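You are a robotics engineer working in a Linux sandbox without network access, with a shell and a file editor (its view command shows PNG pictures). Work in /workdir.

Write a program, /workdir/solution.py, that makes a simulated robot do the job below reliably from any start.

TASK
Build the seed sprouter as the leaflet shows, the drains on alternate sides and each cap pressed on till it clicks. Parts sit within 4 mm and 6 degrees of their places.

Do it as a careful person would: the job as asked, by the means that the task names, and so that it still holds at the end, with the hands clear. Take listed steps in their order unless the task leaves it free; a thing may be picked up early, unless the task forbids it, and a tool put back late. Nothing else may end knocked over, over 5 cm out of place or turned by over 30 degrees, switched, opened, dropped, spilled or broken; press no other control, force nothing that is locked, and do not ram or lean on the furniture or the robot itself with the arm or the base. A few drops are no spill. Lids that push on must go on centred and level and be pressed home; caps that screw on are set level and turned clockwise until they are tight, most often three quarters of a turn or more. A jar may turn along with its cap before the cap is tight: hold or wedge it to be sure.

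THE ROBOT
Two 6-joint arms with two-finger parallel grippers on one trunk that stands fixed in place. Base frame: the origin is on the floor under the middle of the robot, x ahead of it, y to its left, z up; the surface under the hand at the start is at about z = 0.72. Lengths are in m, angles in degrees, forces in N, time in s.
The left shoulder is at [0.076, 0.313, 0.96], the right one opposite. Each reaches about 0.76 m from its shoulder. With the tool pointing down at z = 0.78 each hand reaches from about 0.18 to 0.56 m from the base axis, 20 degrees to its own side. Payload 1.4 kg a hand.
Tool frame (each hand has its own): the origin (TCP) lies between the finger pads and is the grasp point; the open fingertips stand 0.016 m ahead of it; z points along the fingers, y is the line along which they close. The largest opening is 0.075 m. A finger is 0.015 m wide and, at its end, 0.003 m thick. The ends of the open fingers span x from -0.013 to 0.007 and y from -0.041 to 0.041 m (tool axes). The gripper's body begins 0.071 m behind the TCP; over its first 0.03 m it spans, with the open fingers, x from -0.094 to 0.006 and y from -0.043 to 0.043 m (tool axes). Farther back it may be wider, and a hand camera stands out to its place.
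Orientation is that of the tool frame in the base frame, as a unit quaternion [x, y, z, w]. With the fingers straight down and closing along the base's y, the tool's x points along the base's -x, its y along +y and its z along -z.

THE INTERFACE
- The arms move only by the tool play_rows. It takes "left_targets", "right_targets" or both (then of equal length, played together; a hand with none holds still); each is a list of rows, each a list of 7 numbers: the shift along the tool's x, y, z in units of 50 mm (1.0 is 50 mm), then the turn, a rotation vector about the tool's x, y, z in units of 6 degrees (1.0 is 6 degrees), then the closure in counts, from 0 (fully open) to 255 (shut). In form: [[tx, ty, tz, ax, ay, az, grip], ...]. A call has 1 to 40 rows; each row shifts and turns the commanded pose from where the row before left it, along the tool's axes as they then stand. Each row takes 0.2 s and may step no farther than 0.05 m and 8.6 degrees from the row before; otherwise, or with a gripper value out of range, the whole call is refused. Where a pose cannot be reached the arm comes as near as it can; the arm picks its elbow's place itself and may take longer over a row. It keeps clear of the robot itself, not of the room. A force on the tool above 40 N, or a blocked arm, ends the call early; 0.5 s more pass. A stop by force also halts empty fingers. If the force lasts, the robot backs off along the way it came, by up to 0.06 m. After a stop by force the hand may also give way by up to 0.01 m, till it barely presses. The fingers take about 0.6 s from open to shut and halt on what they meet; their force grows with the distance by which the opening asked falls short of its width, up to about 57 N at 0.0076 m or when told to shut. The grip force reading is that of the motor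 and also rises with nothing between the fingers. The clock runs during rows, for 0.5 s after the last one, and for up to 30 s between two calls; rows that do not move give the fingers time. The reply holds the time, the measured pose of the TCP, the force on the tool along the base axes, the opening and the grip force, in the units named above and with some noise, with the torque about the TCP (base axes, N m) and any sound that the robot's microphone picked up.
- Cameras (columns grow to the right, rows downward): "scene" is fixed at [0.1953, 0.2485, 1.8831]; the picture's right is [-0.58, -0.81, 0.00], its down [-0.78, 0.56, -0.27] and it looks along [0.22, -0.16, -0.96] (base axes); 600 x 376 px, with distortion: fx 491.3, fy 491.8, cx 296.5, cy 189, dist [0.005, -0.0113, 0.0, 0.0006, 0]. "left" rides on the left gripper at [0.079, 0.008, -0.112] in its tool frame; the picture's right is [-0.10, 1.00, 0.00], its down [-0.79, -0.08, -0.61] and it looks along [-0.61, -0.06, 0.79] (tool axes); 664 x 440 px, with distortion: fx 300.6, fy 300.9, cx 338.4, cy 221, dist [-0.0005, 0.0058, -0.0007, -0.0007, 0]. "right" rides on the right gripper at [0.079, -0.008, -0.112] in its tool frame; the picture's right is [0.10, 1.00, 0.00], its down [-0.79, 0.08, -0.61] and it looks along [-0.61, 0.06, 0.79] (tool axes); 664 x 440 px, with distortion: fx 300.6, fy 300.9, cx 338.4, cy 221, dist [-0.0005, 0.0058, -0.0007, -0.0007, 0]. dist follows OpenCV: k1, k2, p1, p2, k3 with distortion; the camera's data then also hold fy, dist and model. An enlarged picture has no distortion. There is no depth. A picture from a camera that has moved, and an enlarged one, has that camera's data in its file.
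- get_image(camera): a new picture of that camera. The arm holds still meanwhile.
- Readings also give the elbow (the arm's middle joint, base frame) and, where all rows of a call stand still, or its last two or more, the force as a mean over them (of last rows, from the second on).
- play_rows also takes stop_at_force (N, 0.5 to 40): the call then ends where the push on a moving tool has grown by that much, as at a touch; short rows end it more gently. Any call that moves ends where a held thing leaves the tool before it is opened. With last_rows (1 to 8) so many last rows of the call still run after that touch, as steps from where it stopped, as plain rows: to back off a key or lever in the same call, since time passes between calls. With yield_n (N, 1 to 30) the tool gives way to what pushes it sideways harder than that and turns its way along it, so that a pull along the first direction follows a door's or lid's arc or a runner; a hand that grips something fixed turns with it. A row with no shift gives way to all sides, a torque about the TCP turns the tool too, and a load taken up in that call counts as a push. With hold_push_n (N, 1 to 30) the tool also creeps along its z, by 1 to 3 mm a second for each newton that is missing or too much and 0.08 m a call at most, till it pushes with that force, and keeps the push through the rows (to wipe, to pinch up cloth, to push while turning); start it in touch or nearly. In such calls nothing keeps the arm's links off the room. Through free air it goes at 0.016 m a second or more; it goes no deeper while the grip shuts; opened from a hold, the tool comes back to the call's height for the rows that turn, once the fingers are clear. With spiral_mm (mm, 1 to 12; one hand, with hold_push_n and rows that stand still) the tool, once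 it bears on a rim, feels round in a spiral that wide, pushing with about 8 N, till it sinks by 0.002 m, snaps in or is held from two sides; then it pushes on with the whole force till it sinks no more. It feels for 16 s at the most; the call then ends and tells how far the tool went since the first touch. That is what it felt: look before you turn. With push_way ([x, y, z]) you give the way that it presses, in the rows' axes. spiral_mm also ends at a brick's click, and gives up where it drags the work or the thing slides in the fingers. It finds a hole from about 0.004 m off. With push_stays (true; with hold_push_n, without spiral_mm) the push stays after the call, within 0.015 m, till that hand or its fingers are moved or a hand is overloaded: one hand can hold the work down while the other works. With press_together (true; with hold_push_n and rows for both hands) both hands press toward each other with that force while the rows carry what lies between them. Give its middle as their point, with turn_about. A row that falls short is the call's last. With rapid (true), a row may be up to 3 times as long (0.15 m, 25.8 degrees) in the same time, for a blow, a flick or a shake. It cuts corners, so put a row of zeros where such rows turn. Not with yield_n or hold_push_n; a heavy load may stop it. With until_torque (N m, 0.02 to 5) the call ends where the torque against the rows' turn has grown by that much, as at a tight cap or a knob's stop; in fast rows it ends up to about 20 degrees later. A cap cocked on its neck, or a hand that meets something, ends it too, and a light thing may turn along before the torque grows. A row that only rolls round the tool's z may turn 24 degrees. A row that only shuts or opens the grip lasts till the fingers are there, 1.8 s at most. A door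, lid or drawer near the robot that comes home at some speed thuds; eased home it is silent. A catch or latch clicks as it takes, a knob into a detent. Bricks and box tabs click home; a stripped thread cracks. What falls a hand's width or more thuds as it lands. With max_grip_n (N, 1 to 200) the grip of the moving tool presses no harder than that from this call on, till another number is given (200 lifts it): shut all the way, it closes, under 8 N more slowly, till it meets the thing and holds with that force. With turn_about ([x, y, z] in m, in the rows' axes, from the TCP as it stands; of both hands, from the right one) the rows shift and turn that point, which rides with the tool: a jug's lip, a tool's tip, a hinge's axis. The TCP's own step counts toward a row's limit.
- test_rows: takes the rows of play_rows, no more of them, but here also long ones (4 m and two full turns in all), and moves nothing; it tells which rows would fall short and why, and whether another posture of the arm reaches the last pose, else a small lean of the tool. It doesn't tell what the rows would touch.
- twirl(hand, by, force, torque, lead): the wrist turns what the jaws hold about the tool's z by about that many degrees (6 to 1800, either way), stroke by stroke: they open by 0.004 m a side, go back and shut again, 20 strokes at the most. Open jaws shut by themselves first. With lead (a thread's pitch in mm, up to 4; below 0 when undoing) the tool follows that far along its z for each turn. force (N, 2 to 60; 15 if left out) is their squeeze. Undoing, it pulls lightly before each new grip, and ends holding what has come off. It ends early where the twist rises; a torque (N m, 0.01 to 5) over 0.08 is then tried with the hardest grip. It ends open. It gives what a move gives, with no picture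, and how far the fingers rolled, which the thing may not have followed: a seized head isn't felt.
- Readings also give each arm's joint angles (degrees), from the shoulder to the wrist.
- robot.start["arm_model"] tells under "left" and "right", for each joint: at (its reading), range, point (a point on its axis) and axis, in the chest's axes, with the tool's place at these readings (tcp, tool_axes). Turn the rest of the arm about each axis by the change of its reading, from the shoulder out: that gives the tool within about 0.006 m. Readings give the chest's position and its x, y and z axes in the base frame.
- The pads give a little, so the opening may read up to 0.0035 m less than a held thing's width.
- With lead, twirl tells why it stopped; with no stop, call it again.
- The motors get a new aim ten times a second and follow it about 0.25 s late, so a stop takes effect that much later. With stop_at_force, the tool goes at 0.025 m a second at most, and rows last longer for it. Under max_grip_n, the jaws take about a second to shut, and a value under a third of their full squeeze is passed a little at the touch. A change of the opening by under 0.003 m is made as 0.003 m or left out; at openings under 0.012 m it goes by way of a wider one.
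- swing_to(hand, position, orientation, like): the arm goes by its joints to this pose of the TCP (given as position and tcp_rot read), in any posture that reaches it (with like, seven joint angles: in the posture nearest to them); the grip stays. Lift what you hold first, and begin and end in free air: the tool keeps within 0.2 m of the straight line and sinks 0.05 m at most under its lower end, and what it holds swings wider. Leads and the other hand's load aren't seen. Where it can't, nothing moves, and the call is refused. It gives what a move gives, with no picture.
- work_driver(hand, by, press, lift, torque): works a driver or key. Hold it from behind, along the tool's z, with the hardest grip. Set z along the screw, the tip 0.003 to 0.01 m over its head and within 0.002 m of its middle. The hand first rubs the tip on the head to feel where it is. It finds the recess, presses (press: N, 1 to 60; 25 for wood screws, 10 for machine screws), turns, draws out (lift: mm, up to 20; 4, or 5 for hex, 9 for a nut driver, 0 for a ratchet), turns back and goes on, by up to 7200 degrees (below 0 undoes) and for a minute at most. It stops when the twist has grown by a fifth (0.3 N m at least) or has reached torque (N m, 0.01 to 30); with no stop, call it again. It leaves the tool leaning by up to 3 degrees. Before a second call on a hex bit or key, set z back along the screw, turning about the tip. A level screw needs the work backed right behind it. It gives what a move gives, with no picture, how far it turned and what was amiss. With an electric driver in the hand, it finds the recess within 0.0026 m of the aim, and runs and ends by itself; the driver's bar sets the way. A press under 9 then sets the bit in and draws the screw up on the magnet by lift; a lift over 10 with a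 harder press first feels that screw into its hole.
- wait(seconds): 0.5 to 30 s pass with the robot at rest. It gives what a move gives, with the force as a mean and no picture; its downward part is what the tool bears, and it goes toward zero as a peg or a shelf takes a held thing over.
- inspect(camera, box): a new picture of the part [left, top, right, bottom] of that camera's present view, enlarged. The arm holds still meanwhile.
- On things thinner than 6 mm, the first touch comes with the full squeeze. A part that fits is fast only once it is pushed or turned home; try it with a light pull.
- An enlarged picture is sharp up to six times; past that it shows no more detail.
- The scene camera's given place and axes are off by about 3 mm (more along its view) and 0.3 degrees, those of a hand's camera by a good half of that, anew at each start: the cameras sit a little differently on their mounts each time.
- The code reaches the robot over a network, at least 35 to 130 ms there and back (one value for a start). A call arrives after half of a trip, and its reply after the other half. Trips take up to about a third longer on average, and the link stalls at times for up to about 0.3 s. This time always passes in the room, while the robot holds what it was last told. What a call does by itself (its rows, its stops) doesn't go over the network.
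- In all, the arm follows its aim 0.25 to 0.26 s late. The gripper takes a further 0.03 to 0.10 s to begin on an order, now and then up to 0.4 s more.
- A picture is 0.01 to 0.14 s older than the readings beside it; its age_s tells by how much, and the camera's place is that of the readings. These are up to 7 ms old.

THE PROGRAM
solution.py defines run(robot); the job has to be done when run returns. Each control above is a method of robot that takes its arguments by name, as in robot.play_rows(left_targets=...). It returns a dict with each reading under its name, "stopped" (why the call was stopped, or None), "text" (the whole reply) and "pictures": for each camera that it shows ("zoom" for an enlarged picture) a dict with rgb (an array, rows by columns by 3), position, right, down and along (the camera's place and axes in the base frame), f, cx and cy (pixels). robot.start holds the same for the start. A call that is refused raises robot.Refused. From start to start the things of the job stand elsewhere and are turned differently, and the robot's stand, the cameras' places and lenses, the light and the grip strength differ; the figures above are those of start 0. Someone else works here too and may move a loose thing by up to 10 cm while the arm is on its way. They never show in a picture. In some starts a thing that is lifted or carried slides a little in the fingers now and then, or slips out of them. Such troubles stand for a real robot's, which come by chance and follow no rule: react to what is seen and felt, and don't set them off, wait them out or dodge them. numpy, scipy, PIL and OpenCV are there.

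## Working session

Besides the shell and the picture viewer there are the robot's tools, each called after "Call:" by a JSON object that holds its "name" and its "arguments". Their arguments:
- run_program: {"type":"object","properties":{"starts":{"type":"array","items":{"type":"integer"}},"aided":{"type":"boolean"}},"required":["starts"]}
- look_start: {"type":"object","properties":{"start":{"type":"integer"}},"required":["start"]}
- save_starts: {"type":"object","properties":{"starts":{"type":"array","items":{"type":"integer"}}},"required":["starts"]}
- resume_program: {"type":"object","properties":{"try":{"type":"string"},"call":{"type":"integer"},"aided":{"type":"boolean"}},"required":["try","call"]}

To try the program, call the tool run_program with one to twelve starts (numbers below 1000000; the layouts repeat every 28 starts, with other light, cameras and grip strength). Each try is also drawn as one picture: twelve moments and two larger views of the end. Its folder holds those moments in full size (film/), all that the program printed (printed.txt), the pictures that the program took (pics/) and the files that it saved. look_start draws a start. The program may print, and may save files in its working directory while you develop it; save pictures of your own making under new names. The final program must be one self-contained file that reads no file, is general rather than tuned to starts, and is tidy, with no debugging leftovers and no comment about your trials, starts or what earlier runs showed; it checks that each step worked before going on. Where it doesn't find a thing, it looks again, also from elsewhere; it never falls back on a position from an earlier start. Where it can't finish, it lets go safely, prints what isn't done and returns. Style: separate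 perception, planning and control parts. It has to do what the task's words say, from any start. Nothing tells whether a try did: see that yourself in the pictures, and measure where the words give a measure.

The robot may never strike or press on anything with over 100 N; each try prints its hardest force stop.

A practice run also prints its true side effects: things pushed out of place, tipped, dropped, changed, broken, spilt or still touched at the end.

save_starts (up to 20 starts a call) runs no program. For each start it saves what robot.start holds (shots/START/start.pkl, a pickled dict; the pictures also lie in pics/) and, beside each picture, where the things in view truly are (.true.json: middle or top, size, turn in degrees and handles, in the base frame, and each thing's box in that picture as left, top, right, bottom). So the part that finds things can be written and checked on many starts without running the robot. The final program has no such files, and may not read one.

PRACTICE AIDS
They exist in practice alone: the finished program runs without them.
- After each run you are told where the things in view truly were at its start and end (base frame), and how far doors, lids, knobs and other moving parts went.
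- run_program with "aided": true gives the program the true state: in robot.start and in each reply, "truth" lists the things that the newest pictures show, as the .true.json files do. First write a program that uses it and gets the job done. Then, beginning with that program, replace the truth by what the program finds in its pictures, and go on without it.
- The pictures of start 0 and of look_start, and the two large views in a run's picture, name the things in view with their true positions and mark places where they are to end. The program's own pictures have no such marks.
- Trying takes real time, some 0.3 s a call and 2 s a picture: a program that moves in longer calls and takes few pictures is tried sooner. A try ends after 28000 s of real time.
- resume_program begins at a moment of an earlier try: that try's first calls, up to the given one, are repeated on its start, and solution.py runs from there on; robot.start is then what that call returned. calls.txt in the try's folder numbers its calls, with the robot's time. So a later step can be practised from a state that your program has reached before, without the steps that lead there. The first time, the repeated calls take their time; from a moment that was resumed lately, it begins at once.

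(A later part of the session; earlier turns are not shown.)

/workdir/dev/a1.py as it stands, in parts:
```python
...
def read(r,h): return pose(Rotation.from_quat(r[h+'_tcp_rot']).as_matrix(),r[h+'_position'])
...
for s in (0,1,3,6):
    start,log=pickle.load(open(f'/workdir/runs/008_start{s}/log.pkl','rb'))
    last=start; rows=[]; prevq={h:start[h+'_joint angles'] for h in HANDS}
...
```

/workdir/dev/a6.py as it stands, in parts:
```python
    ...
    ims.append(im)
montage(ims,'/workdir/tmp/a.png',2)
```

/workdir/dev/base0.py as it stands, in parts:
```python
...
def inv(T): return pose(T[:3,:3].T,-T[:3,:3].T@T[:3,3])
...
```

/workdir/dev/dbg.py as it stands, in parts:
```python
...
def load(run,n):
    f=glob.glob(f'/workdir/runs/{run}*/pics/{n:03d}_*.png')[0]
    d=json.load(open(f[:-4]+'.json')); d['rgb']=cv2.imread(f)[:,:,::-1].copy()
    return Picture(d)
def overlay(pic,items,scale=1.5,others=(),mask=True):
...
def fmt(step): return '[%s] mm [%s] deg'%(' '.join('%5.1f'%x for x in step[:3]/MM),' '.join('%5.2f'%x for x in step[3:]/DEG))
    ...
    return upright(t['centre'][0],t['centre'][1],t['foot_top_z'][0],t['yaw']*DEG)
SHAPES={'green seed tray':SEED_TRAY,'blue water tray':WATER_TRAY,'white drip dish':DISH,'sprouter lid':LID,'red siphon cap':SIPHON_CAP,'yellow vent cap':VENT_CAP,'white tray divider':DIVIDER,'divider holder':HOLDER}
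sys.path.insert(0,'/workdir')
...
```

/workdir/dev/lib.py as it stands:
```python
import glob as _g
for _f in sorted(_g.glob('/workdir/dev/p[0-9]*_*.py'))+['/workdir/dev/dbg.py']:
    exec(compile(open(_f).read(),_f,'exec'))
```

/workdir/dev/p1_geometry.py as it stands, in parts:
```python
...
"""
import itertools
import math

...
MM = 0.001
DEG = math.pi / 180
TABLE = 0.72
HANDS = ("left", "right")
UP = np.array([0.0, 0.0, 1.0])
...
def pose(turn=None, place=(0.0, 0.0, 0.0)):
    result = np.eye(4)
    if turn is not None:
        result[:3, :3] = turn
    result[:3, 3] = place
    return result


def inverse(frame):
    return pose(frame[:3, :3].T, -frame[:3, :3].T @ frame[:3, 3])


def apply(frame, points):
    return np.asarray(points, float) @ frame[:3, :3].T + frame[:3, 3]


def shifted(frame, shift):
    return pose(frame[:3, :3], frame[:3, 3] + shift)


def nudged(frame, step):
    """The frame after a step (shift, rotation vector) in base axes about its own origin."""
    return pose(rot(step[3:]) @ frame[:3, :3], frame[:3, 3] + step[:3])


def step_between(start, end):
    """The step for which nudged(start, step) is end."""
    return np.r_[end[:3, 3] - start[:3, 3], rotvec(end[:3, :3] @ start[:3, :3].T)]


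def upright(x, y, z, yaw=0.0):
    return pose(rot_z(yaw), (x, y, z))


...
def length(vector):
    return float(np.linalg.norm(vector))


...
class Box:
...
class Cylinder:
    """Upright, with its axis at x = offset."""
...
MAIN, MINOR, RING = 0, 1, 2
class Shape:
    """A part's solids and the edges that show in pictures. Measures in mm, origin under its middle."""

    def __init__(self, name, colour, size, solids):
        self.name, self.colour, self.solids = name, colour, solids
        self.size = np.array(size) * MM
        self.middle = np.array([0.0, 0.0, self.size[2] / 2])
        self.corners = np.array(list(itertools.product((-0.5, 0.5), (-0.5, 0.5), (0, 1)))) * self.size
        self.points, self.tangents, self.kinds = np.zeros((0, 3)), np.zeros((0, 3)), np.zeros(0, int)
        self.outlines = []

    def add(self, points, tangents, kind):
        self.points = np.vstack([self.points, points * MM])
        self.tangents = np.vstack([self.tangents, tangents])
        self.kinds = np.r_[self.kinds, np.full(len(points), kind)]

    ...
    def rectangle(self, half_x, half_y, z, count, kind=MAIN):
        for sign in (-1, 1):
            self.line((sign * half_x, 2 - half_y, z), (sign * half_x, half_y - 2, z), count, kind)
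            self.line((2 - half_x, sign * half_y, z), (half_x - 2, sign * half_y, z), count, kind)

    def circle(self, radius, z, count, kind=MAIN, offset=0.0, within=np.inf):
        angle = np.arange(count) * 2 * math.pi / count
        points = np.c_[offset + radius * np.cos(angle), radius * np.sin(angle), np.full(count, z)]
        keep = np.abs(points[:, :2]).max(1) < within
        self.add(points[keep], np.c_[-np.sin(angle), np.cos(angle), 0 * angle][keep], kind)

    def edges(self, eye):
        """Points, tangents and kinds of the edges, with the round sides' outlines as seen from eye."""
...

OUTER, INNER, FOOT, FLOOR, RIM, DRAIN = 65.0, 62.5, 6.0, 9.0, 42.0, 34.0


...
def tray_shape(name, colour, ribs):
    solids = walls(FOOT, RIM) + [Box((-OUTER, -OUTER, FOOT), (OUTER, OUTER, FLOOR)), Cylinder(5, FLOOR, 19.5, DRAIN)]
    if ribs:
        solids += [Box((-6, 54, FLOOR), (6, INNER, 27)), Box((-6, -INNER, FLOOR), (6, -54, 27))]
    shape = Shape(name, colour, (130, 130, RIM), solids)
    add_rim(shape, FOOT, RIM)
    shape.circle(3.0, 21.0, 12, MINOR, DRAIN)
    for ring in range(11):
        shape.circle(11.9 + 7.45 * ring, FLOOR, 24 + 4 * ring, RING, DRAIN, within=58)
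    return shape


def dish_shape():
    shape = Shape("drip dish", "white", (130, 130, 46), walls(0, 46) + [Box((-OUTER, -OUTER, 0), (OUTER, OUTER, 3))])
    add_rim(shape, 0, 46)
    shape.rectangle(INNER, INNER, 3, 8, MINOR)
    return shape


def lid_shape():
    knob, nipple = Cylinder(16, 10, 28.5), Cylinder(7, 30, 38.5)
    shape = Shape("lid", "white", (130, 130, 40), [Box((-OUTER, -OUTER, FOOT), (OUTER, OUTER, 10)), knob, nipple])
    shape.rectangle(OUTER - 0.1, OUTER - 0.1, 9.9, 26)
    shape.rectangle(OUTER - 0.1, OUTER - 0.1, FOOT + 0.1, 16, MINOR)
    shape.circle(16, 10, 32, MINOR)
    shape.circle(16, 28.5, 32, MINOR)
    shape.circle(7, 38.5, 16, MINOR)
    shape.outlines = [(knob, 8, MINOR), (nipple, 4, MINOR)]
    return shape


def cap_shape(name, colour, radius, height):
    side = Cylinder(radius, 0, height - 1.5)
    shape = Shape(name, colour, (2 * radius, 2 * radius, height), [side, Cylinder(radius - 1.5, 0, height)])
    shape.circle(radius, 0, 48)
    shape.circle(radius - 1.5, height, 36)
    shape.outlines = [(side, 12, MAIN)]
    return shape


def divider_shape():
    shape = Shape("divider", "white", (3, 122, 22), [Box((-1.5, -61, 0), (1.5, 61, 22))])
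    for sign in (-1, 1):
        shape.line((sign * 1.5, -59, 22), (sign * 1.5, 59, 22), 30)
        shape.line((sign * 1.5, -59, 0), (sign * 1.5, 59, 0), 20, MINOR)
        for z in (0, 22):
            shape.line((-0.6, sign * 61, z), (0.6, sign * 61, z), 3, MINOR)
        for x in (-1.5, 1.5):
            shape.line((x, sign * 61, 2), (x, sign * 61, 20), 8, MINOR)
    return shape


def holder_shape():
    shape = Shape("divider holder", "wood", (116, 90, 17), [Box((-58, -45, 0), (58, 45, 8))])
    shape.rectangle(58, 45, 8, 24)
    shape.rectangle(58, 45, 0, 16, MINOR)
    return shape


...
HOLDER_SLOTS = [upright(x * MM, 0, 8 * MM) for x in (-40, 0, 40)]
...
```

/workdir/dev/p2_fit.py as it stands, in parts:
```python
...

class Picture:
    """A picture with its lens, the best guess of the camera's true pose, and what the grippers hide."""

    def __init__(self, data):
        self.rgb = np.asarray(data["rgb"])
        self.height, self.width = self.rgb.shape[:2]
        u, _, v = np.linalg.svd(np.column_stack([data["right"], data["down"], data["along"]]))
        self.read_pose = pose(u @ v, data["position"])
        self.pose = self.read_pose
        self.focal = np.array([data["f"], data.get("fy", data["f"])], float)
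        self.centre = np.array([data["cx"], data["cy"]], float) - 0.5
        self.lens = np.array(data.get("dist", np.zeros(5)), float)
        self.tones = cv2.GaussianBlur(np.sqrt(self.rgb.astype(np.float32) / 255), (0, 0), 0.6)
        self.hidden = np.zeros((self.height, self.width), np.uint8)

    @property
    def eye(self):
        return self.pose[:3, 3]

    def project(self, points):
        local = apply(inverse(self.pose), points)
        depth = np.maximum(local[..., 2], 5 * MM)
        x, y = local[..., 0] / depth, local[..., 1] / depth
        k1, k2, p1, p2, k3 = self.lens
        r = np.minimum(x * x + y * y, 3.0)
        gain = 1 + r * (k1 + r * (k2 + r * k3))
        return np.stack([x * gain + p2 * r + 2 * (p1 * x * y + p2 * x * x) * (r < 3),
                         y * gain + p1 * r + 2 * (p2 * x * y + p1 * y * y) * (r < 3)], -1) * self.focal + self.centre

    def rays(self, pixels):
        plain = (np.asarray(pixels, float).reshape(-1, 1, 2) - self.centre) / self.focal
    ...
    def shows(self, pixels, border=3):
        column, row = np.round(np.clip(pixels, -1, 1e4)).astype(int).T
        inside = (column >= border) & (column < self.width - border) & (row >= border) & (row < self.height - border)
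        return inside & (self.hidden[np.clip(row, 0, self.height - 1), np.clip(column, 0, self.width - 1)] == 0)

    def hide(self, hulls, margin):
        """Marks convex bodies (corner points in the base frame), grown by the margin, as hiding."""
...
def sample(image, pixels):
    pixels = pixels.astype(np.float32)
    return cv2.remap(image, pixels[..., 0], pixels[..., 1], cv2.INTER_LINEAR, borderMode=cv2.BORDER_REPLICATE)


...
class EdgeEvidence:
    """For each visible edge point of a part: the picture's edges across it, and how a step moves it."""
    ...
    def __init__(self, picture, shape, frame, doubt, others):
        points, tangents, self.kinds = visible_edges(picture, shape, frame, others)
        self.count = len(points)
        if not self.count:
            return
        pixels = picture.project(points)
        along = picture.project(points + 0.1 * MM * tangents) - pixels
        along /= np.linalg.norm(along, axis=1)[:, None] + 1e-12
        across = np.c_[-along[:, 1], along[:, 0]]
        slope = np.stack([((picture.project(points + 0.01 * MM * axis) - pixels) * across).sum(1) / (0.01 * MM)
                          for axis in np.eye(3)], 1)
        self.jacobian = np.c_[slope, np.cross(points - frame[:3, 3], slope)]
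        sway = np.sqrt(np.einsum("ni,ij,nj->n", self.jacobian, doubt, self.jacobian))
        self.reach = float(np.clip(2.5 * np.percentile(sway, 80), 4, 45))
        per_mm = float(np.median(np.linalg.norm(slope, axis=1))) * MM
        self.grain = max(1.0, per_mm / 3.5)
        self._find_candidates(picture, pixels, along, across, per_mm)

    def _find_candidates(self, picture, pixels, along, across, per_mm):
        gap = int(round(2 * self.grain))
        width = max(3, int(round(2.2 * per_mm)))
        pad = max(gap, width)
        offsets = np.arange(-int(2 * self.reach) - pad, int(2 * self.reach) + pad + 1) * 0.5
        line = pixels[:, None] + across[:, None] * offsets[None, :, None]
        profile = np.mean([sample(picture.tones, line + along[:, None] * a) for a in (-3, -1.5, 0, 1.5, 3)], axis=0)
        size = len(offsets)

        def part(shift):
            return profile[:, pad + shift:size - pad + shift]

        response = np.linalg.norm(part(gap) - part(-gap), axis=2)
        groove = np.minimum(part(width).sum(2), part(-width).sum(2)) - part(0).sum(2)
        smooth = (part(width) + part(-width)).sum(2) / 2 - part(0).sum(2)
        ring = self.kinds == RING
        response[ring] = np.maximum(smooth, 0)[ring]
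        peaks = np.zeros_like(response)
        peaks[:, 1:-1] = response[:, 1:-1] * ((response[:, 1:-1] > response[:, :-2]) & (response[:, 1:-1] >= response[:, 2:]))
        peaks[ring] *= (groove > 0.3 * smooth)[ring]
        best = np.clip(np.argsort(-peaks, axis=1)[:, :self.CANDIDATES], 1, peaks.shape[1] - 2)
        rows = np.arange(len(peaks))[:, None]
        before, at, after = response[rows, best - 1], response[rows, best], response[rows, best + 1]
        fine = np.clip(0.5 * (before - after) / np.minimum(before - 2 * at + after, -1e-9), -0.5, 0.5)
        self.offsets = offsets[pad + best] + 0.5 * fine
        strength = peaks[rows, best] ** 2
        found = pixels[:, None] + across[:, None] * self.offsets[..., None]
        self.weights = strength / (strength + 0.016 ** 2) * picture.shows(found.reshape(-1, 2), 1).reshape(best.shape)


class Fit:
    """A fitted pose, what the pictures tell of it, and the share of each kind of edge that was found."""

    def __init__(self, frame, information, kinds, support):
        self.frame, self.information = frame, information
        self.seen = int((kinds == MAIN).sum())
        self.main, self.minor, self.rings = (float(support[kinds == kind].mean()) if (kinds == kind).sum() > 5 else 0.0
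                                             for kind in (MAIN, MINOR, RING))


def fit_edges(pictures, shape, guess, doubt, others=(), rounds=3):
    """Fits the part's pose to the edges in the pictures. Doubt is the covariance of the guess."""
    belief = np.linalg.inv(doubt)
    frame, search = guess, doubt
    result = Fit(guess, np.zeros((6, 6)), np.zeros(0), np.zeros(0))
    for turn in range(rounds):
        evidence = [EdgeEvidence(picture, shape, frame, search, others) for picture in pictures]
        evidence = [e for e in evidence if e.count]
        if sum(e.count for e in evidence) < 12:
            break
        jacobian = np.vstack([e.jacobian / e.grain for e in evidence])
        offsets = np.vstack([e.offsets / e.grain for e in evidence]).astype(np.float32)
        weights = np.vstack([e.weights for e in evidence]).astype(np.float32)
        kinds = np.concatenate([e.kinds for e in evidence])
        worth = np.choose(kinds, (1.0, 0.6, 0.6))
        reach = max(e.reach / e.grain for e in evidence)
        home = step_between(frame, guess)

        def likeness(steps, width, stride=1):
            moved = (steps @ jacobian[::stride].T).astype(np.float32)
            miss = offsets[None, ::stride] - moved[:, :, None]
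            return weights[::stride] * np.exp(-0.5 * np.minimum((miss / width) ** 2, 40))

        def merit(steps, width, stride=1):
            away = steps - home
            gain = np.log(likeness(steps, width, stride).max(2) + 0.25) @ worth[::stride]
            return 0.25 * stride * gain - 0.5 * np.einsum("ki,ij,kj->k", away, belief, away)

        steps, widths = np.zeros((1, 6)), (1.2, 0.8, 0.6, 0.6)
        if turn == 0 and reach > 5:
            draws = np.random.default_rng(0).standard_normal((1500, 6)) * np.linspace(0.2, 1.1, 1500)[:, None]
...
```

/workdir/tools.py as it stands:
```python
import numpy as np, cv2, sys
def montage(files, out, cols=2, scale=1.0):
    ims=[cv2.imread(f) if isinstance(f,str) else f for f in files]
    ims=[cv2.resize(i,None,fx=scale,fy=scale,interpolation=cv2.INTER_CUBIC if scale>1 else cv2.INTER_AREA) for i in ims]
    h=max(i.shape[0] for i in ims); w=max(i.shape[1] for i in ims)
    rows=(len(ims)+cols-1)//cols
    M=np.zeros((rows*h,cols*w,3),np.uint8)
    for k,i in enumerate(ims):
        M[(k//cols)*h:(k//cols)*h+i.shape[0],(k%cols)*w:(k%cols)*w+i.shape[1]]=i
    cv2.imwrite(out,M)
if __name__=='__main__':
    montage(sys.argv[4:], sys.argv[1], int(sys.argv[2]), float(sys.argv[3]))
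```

View /workdir/tmp/b.png

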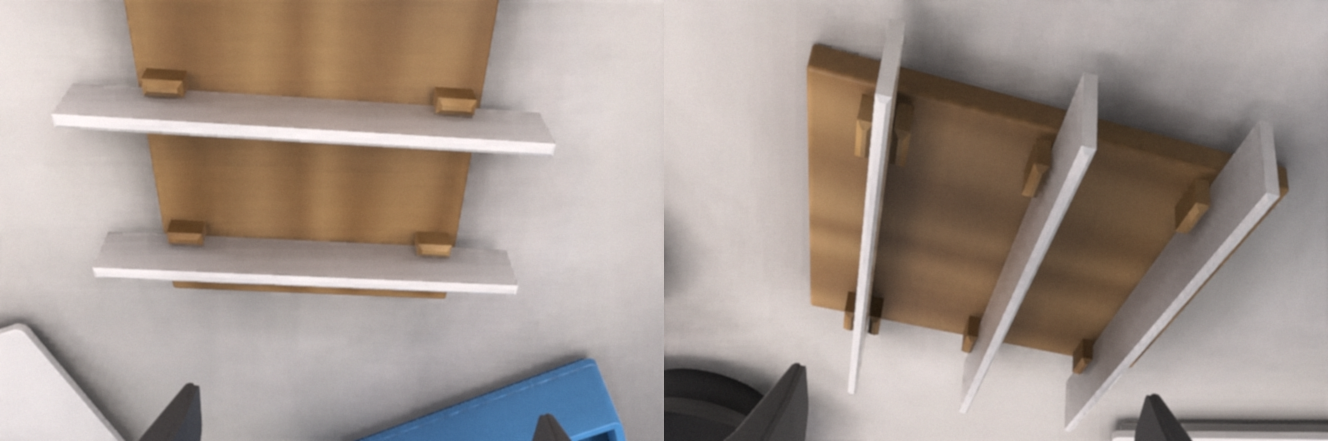

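```bash
cd /workdir; python3 - <<'E'
s=open('dev/p1_geometry.py').read()
a=s.index('def holder_shape():'); 
s=s[:a]+'''def holder_shape(slots):
    """The wooden holder with dividers standing in these slots."""
    solids = [Box((-58, -45, 0), (58, 45, 8))]
    solids += [Box((x - 6, y - 6, 8), (x + 6, y + 6, 17)) for x in HOLDER_SLOTS for y in (-36, 36)]
    solids += [Box((x - 1.5, -61, 8), (x + 1.5, 61, 30)) for x in slots]
    shape = Shape("divider holder", "wood", (116, 122, 30), solids, period=180)
    shape.slots = slots
    shape.rectangle(58, 45, 8, 24)
    shape.rectangle(58, 45, 0, 16, MINOR)
    for x in slots:
        shape.add(DIVIDER.points / MM + (x, 0, 8), DIVIDER.tangents, DIVIDER.kinds)
    return shape


SEED_TRAY = tray_shape("seed tray", "green", ribs=True)
WATER_TRAY = tray_shape("water tray", "blue", ribs=False)
DISH, LID, DIVIDER = dish_shape(), lid_shape(), divider_shape()
SIPHON_CAP, VENT_CAP = cap_shape("siphon cap", "red", 9.5, 20), cap_shape("vent cap", "yellow", 14, 16)
TRAYS, CAPS = (SEED_TRAY, WATER_TRAY), (SIPHON_CAP, VENT_CAP)
STAND = Shape("stand", None, (360, 900, 1400), [Box((-100, -440, 785), (168, 440, 862)), Cylinder(45, 0, 1400, -30)])

# A finger's sections in the tool frame: z, the least and the greatest x, and its thickness (mm).
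FINGER = ((16, -4, 6, 3), (0, -13, 6.5, 6), (-30, -33, 7, 17), (-48, -58, 7, 24), (-60, -92, 7, 29), (-71, -94, 7, 29))
# The gripper's body as boxes in the tool frame (mm): slide, motor, and the camera on its stalk.
BODY = (((-94, -48, -101), (8, 48, -66)), ((-76, -32, -200), (-12, 32, -101)), ((-12, -20, -136), (102, 20, -107)))
WIDEST = 75 * MM


def gripper_hulls(opening):
    """The fingers and the body as corner points of convex pieces in the tool frame."""
    hulls = []
    for sign in (-1, 1):
        for sections in zip(FINGER, FINGER[1:]):
            hulls.append(np.array([(x * MM, sign * (opening / 2 + y * MM), z * MM)
                                   for z, low, high, thick in sections for x in (low, high) for y in (0, thick)]))
    return hulls + [np.array(list(itertools.product(*zip(low, high)))) * MM for low, high in BODY]


def wireframe(corners, spacing):
    """Points along the twelve edges of a box-like piece whose eight corners count up in binary."""
    return np.vstack([np.linspace(corners[a], corners[b], 2 + int(length(corners[a] - corners[b]) / spacing))
                      for a, b in itertools.combinations(range(8), 2) if a ^ b in (1, 2, 4)])


class Arm:
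    """An arm's kinematics. Its joints: swing, shoulder, elbow and wrist pitch, side tilt, and roll.

    The methods take one pose or posture, or arrays of them.
    """

    SHOULDER, UPPER, FORE, WRIST = 0.02, 0.264, 0.2523, 0.0737
    TOOL = np.array([0.044, 0.0, 0.1666])
    LOW = np.array([-100, -85, 20.5, -74, -88, -118]) * DEG
    HIGH = np.array([100, 115, 158, 101.8, 88, 118]) * DEG

    def __init__(self, hand):
        self.side = 1 if hand == "left" else -1
        self.base = np.array([0.06, 0.3 * self.side, 0.96])

    def solve(self, tools):
        """The joints for tool poses. Out of reach, the elbow's bend comes out below zero."""
        turn = tools[..., :3, :3]
        wrist = tools[..., :3, 3] - turn @ self.TOOL - self.base
        swing = np.arctan2(wrist[..., 1], wrist[..., 0])
        c, s = np.cos(swing)[..., None], np.sin(swing)[..., None]
        ahead, across = c * turn[..., 0, :] + s * turn[..., 1, :], c * turn[..., 1, :] - s * turn[..., 0, :]
        pitch = np.arctan2(ahead[..., 2], turn[..., 2, 2]) % (2 * math.pi)
        out = np.hypot(wrist[..., 0], wrist[..., 1]) - self.SHOULDER - self.WRIST * np.sin(pitch)
        up = wrist[..., 2] - self.WRIST * np.cos(pitch)
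        cosine = (out ** 2 + up ** 2 - self.UPPER ** 2 - self.FORE ** 2) / (2 * self.UPPER * self.FORE)
        elbow = np.arccos(np.clip(cosine, -1, 1))
        shoulder = np.arctan2(out, up) - np.arctan2(self.FORE * np.sin(elbow), self.UPPER + self.FORE * np.cos(elbow))
        return np.stack([swing, shoulder, elbow - np.maximum(cosine - 1, 0), pitch - shoulder - elbow,
                         -np.arcsin(np.clip(across[..., 2], -1, 1)), np.arctan2(across[..., 0], across[..., 1])], -1)

    def slack(self, joints):
        """How far the joint nearest to its limit is from it."""
        return np.minimum(joints - self.LOW, self.HIGH - joints).min(-1)

    def chain(self, joints):
        """The tool's pose, and a point and the direction of each joint's axis."""
        swing, side, roll = joints[..., 0], joints[..., 4, None], joints[..., 5, None]
        outward = np.stack([np.cos(swing), np.sin(swing), 0 * swing], -1)
        normal = np.cross(UP, outward)
        pitches = np.cumsum(joints[..., 1:4], -1)[..., None]
        links = np.sin(pitches) * outward[..., None, :] + np.cos(pitches) * UP
        points = [self.base + 0 * outward, self.base + self.SHOULDER * outward]
        for index, size in enumerate((self.UPPER, self.FORE, self.WRIST)):
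            points.append(points[-1] + size * links[..., index, :])
        hinge = np.cross(normal, links[..., 2, :])
        along = np.cos(side) * links[..., 2, :] - np.sin(side) * normal
        x = np.cos(roll) * hinge + np.sin(roll) * np.cross(along, hinge)
        tools = np.zeros(joints.shape[:-1] + (4, 4))
        tools[..., :3, :3] = np.stack([x, np.cross(along, x), along], -1)
        tools[..., :3, 3] = points[-1] + tools[..., :3, :3] @ self.TOOL
        tools[..., 3, 3] = 1
        return tools, np.stack(points + points[-1:], -2), np.stack([UP + 0 * outward, normal, normal, normal, hinge, along], -2)

    def jacobian(self, joints):
        """The tool's step for a small turn of each joint."""
        tool, points, axes = self.chain(joints)
        return np.vstack([np.cross(axes, tool[:3, 3] - points).T, axes.T])

    def balls(self, joints):
        """Centres of balls of LINK_RADIUS that cover the links from the elbow to the wrist's motors."""
        _, points, axes = self.chain(joints)
        shoulder, elbow, knuckle, wrist = (points[..., index, :] for index in range(1, 5))
        centres = [(shoulder + 2 * elbow) / 3] + [elbow + share * (knuckle - elbow) for share in np.linspace(0, 1, 6)]
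        return np.stack(centres + [wrist, wrist - 0.06 * axes[..., 4, :]], -2)


LINK_RADIUS = 0.045
ARMS = {hand: Arm(hand) for hand in HANDS}
'''
s=s.replace('''    def __init__(self, name, colour, size, solids):
        self.name, self.colour, self.solids = name, colour, solids
''','''    def __init__(self, name, colour, size, solids, period=360):
        self.name, self.colour, self.solids = name, colour, solids
        self.period = period * DEG
''')
s=s.replace('''"""A part's solids and the edges that show in pictures. Measures in mm, origin under its middle."""''','''"""A part's solids and the edges that show in pictures. Measures in mm, origin under its middle.

    The period is the turn after which the part looks the same again; 0 for a round part.
    """''')
s=s.replace("np.r_[self.kinds, np.full(len(points), kind)]","np.r_[self.kinds, np.broadcast_to(kind, len(points))]")
s=s.replace("OUTER, INNER, FOOT, FLOOR, RIM, DRAIN = 65.0, 62.5, 6.0, 9.0, 42.0, 34.0","OUTER, INNER, FOOT, FLOOR, RIM, DRAIN = 65.0, 62.5, 6.0, 9.0, 42.0, 34.0\nHOLDER_SLOTS = (-40, 0, 40)")
s=s.replace("Box((-6, 54, FLOOR), (6, INNER, 27)), Box((-6, -INNER, FLOOR), (6, -54, 27))","Box((-6, 54, FLOOR), (6, INNER, 30)), Box((-6, -INNER, FLOOR), (6, -54, 30))")
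s=s.replace("[Box((-OUTER, -OUTER, 0), (OUTER, OUTER, 3))])","[Box((-OUTER, -OUTER, 0), (OUTER, OUTER, 3))], 90)")
s=s.replace("(OUTER, OUTER, 10)), knob, nipple])","(OUTER, OUTER, 10)), knob, nipple], 90)")
s=s.replace("[side, Cylinder(radius - 1.5, 0, height)])","[side, Cylinder(radius - 1.5, 0, height)], 0)")
s=s.replace("[Box((-1.5, -61, 0), (1.5, 61, 22))])","[Box((-1.5, -61, 0), (1.5, 61, 22))], 180)")
s=s.replace('''def apply(frame, points):
    return np.asarray(points, float) @ frame[:3, :3].T + frame[:3, 3]
''','''def apply(frame, points):
    """Points carried by a frame, or by each of an array of frames."""
    if frame.ndim == 2:
        return np.asarray(points, float) @ frame[:3, :3].T + frame[:3, 3]
    return points @ frame[:, :3, :3].transpose(0, 2, 1) + frame[:, None, :3, 3]
''')
s=s.replace('''    return pose(frame[:3, :3], frame[:3, 3] + shift)
''','''    result = frame.copy()
    result[..., :3, 3] += shift
    return result
''')
open('dev/p1_geometry.py','w').write(s)
E
sed -i "s/'divider holder':HOLDER}/'divider holder':holder_shape(HOLDER_SLOTS)}/" dev/dbg.py
cd dev; cat > t1.py <<'E'
from lib import *
for s in (0,5,7):
    d=pickle.load(open(f'/workdir/shots/{s}/start.pkl','rb'))
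    for h in HANDS:
        T=pose(Rotation.from_quat(d[h+'_tcp_rot']).as_matrix(),d[h+'_position'])
        q=ARMS[h].solve(T); print(np.round(q/DEG,1),d[h+'_joint angles'],fmt(step_between(T,ARMS[h].chain(q)[0])))
st,log=pickle.load(open('/workdir/runs/008_start0/log.pkl','rb'))
for e in log[:14]:
    if e[0]=='play':
        h=e[1];d=e[4];T=pose(Rotation.from_quat(d[h+'_tcp_rot']).as_matrix(),d[h+'_position'])
        q=ARMS[h].solve(T); print(np.round(q/DEG,1),d[h+'_joint angles'],fmt(step_between(T,ARMS[h].chain(q)[0])))
J=ARMS[h].jacobian(q); dq=np.random.randn(6)*1e-4
print(J@dq-step_between(ARMS[h].chain(q)[0],ARMS[h].chain(q+dq)[0]))
print(ARMS[h].chain(np.stack([q,q]))[0].shape,ARMS[h].balls(np.stack([q,q])).shape)
E
python3 t1.py
```

```text
[39.1  4.5 76.6 98.5 -0.4 38.8] [-39.1, 4.5, 0.0, 90.4, 84.7, 90.5, -38.8] [ -0.0  -0.0   0.0] mm [-0.00  0.00  0.00] deg
[33.8 20.9 74.  84.7 -0.4 33.6] [33.8, 20.8, 0.0, 87.8, 70.9, 89.6, 33.6] [  0.0   0.0  -0.0] mm [ 0.00 -0.00 -0.00] deg
[ 1.  19.9 75.3 84.4 -0.3  1.5] [-1.0, 19.9, 0.0, 89.0, 70.7, 90.4, -1.3] [ -0.0  -0.0   0.0] mm [ 0.00 -0.00  0.00] deg
[47.3 23.9 59.6 96.2 -0.3 47. ] [47.3, 23.9, 0.0, 73.4, 82.4, 89.6, 47.0] [  0.0  -0.0  -0.0] mm [ 0.00 -0.00 -0.00] deg
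[-12.    8.3  71.7 100.    0.4 -11.6] [12.0, 8.4, 0.0, 85.4, 86.2, 89.6, 11.6] [  0.0   0.0  -0.0] mm [-0.00 -0.00 -0.00] deg
[-25.3  25.4  68.2  86.    0.4 -25.1] [-25.3, 25.4, 0.0, 81.9, 72.2, 90.4, -25.1] [  0.0  -0.0   0.0] mm [-0.00 -0.00 -0.00] deg
[ -0.1 -10.9  95.1  81.1   0.5   0.2] [0.1, -10.9, 0.0, 108.8, 67.4, 89.6, -0.1] [  0.0   0.0   0.0] mm [-0.00  0.00 -0.00] deg
[ -0.7 -11.1  95.7  80.7  -0.2  -0.5] [-0.7, -11.1, 0.0, 109.3, 67.0, 89.8, -0.6] [ -0.0  -0.0   0.0] mm [ 0.00  0.00  0.00] deg
[-11.1  27.   76.4  51.4   1.2  -1.5] [11.1, 26.9, 0.0, 90.2, 37.6, 88.9, 1.6] [ -0.0   0.0   0.0] mm [-0.00  0.00  0.00] deg
[ 8.8 12.7 81.4 78.9 -0.2 20.8] [-8.8, 12.7, 0.0, 95.2, 65.2, 90.2, -20.7] [ -0.0   0.0   0.0] mm [-0.00  0.00 -0.00] deg
[-24.5  27.   69.6  68.6   0.7  -3.5] [24.5, 27.0, 0.0, 83.3, 55.0, 89.3, 3.5] [  0.0   0.0   0.0] mm [-0.00 -0.00  0.00] deg
[-34.7  -1.9  90.5  76.2  -3.7 -15.3] [34.6, -1.8, 0.0, 104.2, 62.5, 93.5, 15.2] [ -0.0  -0.0   0.0] mm [-0.00 -0.00  0.00] deg
[ 22.9  24.6  65.8  76.5  -3.  -19.4] [-22.9, 24.6, 0.0, 79.6, 62.8, 92.8, 19.4] [  0.0   0.0  -0.0] mm [ 0.00 -0.00  0.00] deg
[-15.6 -19.7 111.3  63.2  -7.1  -4.2] [15.5, -19.7, 0.0, 125.0, 49.5, 97.0, 4.1] [  0.0   0.0   0.0] mm [ 0.00  0.00  0.00] deg
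[ 1.04020268e-08 -2.32649387e-09 -4.28323923e-09 -6.26138167e-09
 -6.22078708e-09 -2.40375676e-08]
(2, 4, 4) (2, 9, 3)
```

```bash
cd /workdir/dev; python3 - <<'E'
s=open('p2_fit.py').read()
a=s.index('class Picture:'); b=s.index('    @property\n    def eye')
s=s[:a]+'''class Picture:
    """A camera's view: its lens, the best guess of its true pose, its pixels, and what the grippers hide."""

    def __init__(self, data, camera):
        self.camera = camera
        self.rgb = np.asarray(data["rgb"])
        self.height, self.width = self.rgb.shape[:2]
        u, _, v = np.linalg.svd(np.column_stack([data["right"], data["down"], data["along"]]))
        self.read_pose = pose(u @ v, data["position"])
        self.pose = self.read_pose
        self.focal = np.array([data["f"], data.get("fy", data["f"])], float)
        self.centre = np.array([data["cx"], data["cy"]], float) - 0.5
        self.lens = np.array(data.get("dist", np.zeros(5)), float)
        self.tones = cv2.GaussianBlur(np.sqrt(self.rgb.astype(np.float32) / 255), (0, 0), 0.6)
        self.hidden = np.zeros((self.height, self.width), np.uint8)

    def moved(self, frame):
        """The same lens at another pose, to foresee what it would show."""
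        view = copy.copy(self)
        view.pose, view.hidden = frame, np.zeros_like(self.hidden)
        return view

'''+s[b:]
a=s.index('class Fit:'); b=s.index('def fit_edges')
s=s[:a]+'''class Fit:
    """A fitted pose, what the picture tells of it, and the share of each kind of edge that was found.

    Information and pull are the two sides of the normal equations for the step from the guess.
    """

    def __init__(self, guess, frame, information, pull, kinds, support):
        self.guess, self.frame, self.information, self.pull = guess, frame, information, pull
        self.seen = int((kinds == MAIN).sum())
        self.main, self.minor, self.rings = (float(support[kinds == kind].mean()) if (kinds == kind).sum() > 5 else 0.0
                                             for kind in (MAIN, MINOR, RING))


def fit_edges(picture, shape, guess, doubt, others=()):
    """Fits the part's pose to the edges in the picture. Doubt is the covariance of the guess."""
    belief = np.linalg.inv(doubt)
    frame, search = guess, doubt
    result = Fit(guess, guess, np.zeros((6, 6)), np.zeros(6), np.zeros(0), np.zeros(0))
    for turn in range(3):
        evidence = EdgeEvidence(picture, shape, frame, search, others)
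        if evidence.count < 12:
            break
        home, reach = step_between(frame, guess), evidence.reach / evidence.grain

        def merit(steps, width, stride=1):
            away = steps - home
            return evidence.gain(steps, width, stride) - 0.5 * np.einsum("ki,ij,kj->k", away, belief, away)

        steps, widths = np.zeros((1, 6)), (1.2, 0.8, 0.6, 0.6)
        if turn == 0 and reach > 4.5:
            draws = np.random.default_rng(0).standard_normal((1500, 6)) * np.linspace(0.2, 1.1, 1500)[:, None]
            draws = draws @ np.linalg.cholesky(search).T
            coarse = max(1.5, reach / 7)
            ranked = np.argsort(-merit(draws, coarse, max(1, evidence.count // 130)))
            steps, widths = np.vstack([steps, draws[ranked[:15]]]), np.geomspace(coarse, 0.6, 12)
        for width in widths:
            information, pull = evidence.normal_equations(steps, width)
            steps = np.linalg.solve(information + belief, (pull + belief @ home)[..., None])[..., 0]
        best = int(np.argmax(merit(steps, 0.8)))
        frame = nudged(frame, steps[best])
        result = Fit(guess, frame, information[best], (information[best] + belief) @ step_between(guess, frame),
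                     evidence.kinds, evidence.likeness(steps[best:best + 1], 1.0)[0].max(1))
        search = np.linalg.inv(information[best] + belief)
    return result
'''
s=s.replace('''        self.weights = strength / (strength + 0.016 ** 2) * picture.shows(found.reshape(-1, 2), 1).reshape(best.shape)
''','''        self.weights = strength / (strength + 0.016 ** 2) * picture.shows(found.reshape(-1, 2), 1).reshape(best.shape)
        self.offsets = (self.offsets / self.grain).astype(np.float32)

    def likeness(self, steps, width, stride=1):
        """For each step, edge point and candidate: how well they agree."""
        moved = (steps @ self.jacobian[::stride].T).astype(np.float32)
        miss = self.offsets[None, ::stride] - moved[:, :, None]
        return self.weights[::stride] * np.exp(-0.5 * np.minimum((miss / width) ** 2, 40))

    def gain(self, steps, width, stride):
        return 0.25 * stride * np.log(self.likeness(steps, width, stride).max(2) + 0.25) @ self.worth[::stride]

    def normal_equations(self, steps, width):
        like = self.likeness(steps, width)
        share = like / (like.sum(2, keepdims=True) + 0.15) * (self.worth / (4 * max(width, 0.7) ** 2))[:, None]
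        return (self.jacobian.T * share.sum(2)[:, None]) @ self.jacobian, (share * self.offsets).sum(2) @ self.jacobian
''')
s=s.replace('''        self.grain = max(1.0, per_mm / 3.5)
''','''        self.grain = max(1.0, per_mm / 3.5)
        self.jacobian /= self.grain
        self.worth = np.where(self.kinds == MAIN, 1.0, 0.6)
''')
open('p2_fit.py','w').write(s)
s=open('p1_geometry.py').read()
s=s.replace('import itertools\n','import copy\nimport itertools\n')
open('p1_geometry.py','w').write(s)
s=open('dbg.py').read()
s=s.replace("return Picture(d)","return Picture(d,f.split('_')[-1][:-4])")
open('dbg.py','w').write(s)
E
cat > p3_find.py <<'E'
# Each colour's range of hue (degrees), saturation and value.
COLOURS = {"red": ((-22, 14), (0.45, 1), (0.2, 1)), "yellow": ((36, 64), (0.5, 1), (0.4, 1)),
           "wood": ((16, 46), (0.33, 0.9), (0.12, 0.85)), "green": ((72, 150), (0.35, 1), (0.1, 1)),
           "blue": ((190, 230), (0.4, 1), (0.15, 1)), "white": ((-30, 330), (0, 0.22), (0.35, 1))}
TABLE_LOW, TABLE_HIGH = np.array([0.13, -0.62]), np.array([0.93, 0.80])


def colour_masks(picture):
    """Where each colour shows, once the camera's cast is taken out."""
    rgb = cv2.GaussianBlur(picture.rgb.astype(np.float32) / 255, (0, 0), 0.6)
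    grey = rgb[(rgb.min(2) > 0.72 * rgb.max(2)) & (rgb.min(2) > 0.3)]
    if len(grey) > 2000:
        cast = np.median(grey, axis=0)
        rgb = np.clip(rgb * (cast.mean() / cast), 0, 1).astype(np.float32)
    hsv = cv2.cvtColor(rgb, cv2.COLOR_RGB2HSV)
    hsv[..., 0] = (hsv[..., 0] + 30) % 360 - 30
    return {name: cv2.inRange(hsv, *np.array(ranges, float).T) // 255 for name, ranges in COLOURS.items()}


class TopView:
    """A picture laid out on a level plane, with the direction and strength of its edges."""

    CELL = 2.5 * MM

    def __init__(self, picture, z):
        self.z = z
        grid = np.stack(np.meshgrid(*(np.arange(a, b, self.CELL) for a, b in zip(TABLE_LOW, TABLE_HIGH)), [z]), -1)[:, :, 0]
        self.pixels = picture.project(grid)
        ahead = (grid - picture.eye) @ picture.pose[:3, 2] > 30 * MM
        self.shown = (picture.shows(self.pixels.reshape(-1, 2)).reshape(ahead.shape) & ahead).astype(np.uint8)
        self.shown = cv2.erode(self.shown, np.ones((3, 3), np.uint8)).astype(np.float32)
        top = cv2.GaussianBlur(sample(picture.tones, self.pixels), (0, 0), 0.5)
        dx, dy = (cv2.Sobel(top, cv2.CV_32F, a, 1 - a, scale=1 / 8) for a in (1, 0))
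        xx, yy, xy = (dx * dx).sum(2), (dy * dy).sum(2), (dx * dy).sum(2)
        self.doubled = np.dstack([xx - yy, 2 * xy]) * (self.shown / (xx + yy + 0.012 ** 2))[..., None]

    def rectangles(self, half_x, half_y, count):
        """The best places for a rectangle of this size: (score, frame), best first."""
        height, width = self.shown.shape
        best, best_yaw = np.zeros((height, width), np.float32), np.zeros((height, width), np.float32)
        for yaw in np.arange(0, 90 if half_x == half_y else 180, 6) * DEG:
            score = self._score(yaw, half_x, half_y)
            best_yaw[score > best] = yaw
            best = np.maximum(best, score)
        best = cv2.GaussianBlur(best, (0, 0), 1.0)
        found = []
        for _ in range(count):
            _, score, _, (column, row) = cv2.minMaxLoc(best)
            found.append((score, upright(*(TABLE_LOW + self.CELL * np.array([column, row])), TABLE, best_yaw[row, column])))
            cv2.circle(best, (column, row), int(20 * MM / self.CELL), 0, -1)
        return found

    def _score(self, yaw, half_x, half_y):
        height, width = self.shown.shape
        size = int(math.hypot(height, width))
        warp = cv2.getRotationMatrix2D((width / 2, height / 2), yaw / DEG, 1)
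        warp[:, 2] += ((size - width) / 2, (size - height) / 2)
        aligned = self.doubled @ np.array([math.cos(2 * yaw), math.sin(2 * yaw)], np.float32)
        aligned, shown = (cv2.warpAffine(image, warp, (size, size)) for image in (aligned, self.shown))
        sides = []
        for sign, axis, across, along in ((1, 1, half_x, half_y), (-1, 0, half_y, half_x)):
            window = (1, int(1.8 * along / self.CELL))[::sign]
            share = cv2.blur(shown, window)
            line = (cv2.blur(np.maximum(sign * aligned, 0) ** 3, window) + 0.06) / (share + 0.2) * 1.2
            line = cv2.dilate(line, np.ones((1, 5)[::sign], np.uint8))
            sides += [np.roll(line, way * round(across / self.CELL), axis) for way in (-1, 1)]
        return cv2.warpAffine(np.prod(sides, axis=0) ** 0.25, warp, (width, height), flags=cv2.WARP_INVERSE_MAP)

    def share(self, mask, frame, half):
        """The share of a square's shown area that the mask covers."""
        steps = np.linspace(-half, half, 12)
        points = apply(frame, np.stack(np.meshgrid(steps, steps, [0.0]), -1).reshape(-1, 3))
        cells = ((points[:, :2] - TABLE_LOW) / self.CELL)[None]
        shown = sample(self.shown, cells)
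        return float((sample(mask, sample(self.pixels, cells)) * shown).sum() / (shown.sum() + 20))
E
cat > t2.py <<'E'
from lib import *
res=[];ims=[]
for s in (0,1,3,6):
    st,log=pickle.load(open(f'/workdir/runs/008_start{s}/log.pkl','rb'))
    mount={h:inverse(pose(Rotation.from_quat(st[h+'_tcp_rot']).as_matrix(),st[h+'_position']))@Picture(st['pictures'][h],h).read_pose for h in HANDS}
    for e in [e for e in log if e[0]=='pic'][::4]:
        h=e[1]; p=Picture(e[3]['pictures'][h],h); T=p.pose@inverse(mount[h])
        p.hide([apply(T,c) for c in gripper_hulls(0)],3*MM)
        t0=time.time(); M=colour_masks(p)
        im=p.rgb[:,:,::-1].copy()
        for z,hx,hy,col in ((0.044,.064,.064,(0,0,255)),(0.009,.065,.065,(255,0,255)),(0.008,.058,.045,(0,255,255))):
            tv=TopView(p,TABLE+z)
            for sc,F in tv.rectangles(hx,hy,7):
                sh={k:tv.share(M[k],F,0.04) for k in M}; k=max(sh,key=sh.get)
                if sc<0.5: continue
                if hx!=hy and sh['wood']<0.3: continue
                if hx==.065 and sh['white']<0.6: continue
                u=p.project(apply(F,[(-hx,-hy,z),(hx,-hy,z),(hx,hy,z),(-hx,hy,z)]))
                cv2.polylines(im,[u.astype(np.int32)],True,col,1); cv2.putText(im,'%.2f%s'%(sc,k[0]),tuple((u.mean(0)+(-20,z*400)).astype(int).tolist()),0,0.5,col,2)
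        ims.append(im)
print(time.time()-t0,len(ims))
montage(ims[:12],'/workdir/tmp/a.png',3,0.9)
E
python3 t2.py
```

```text
1.136523723602295 28
```

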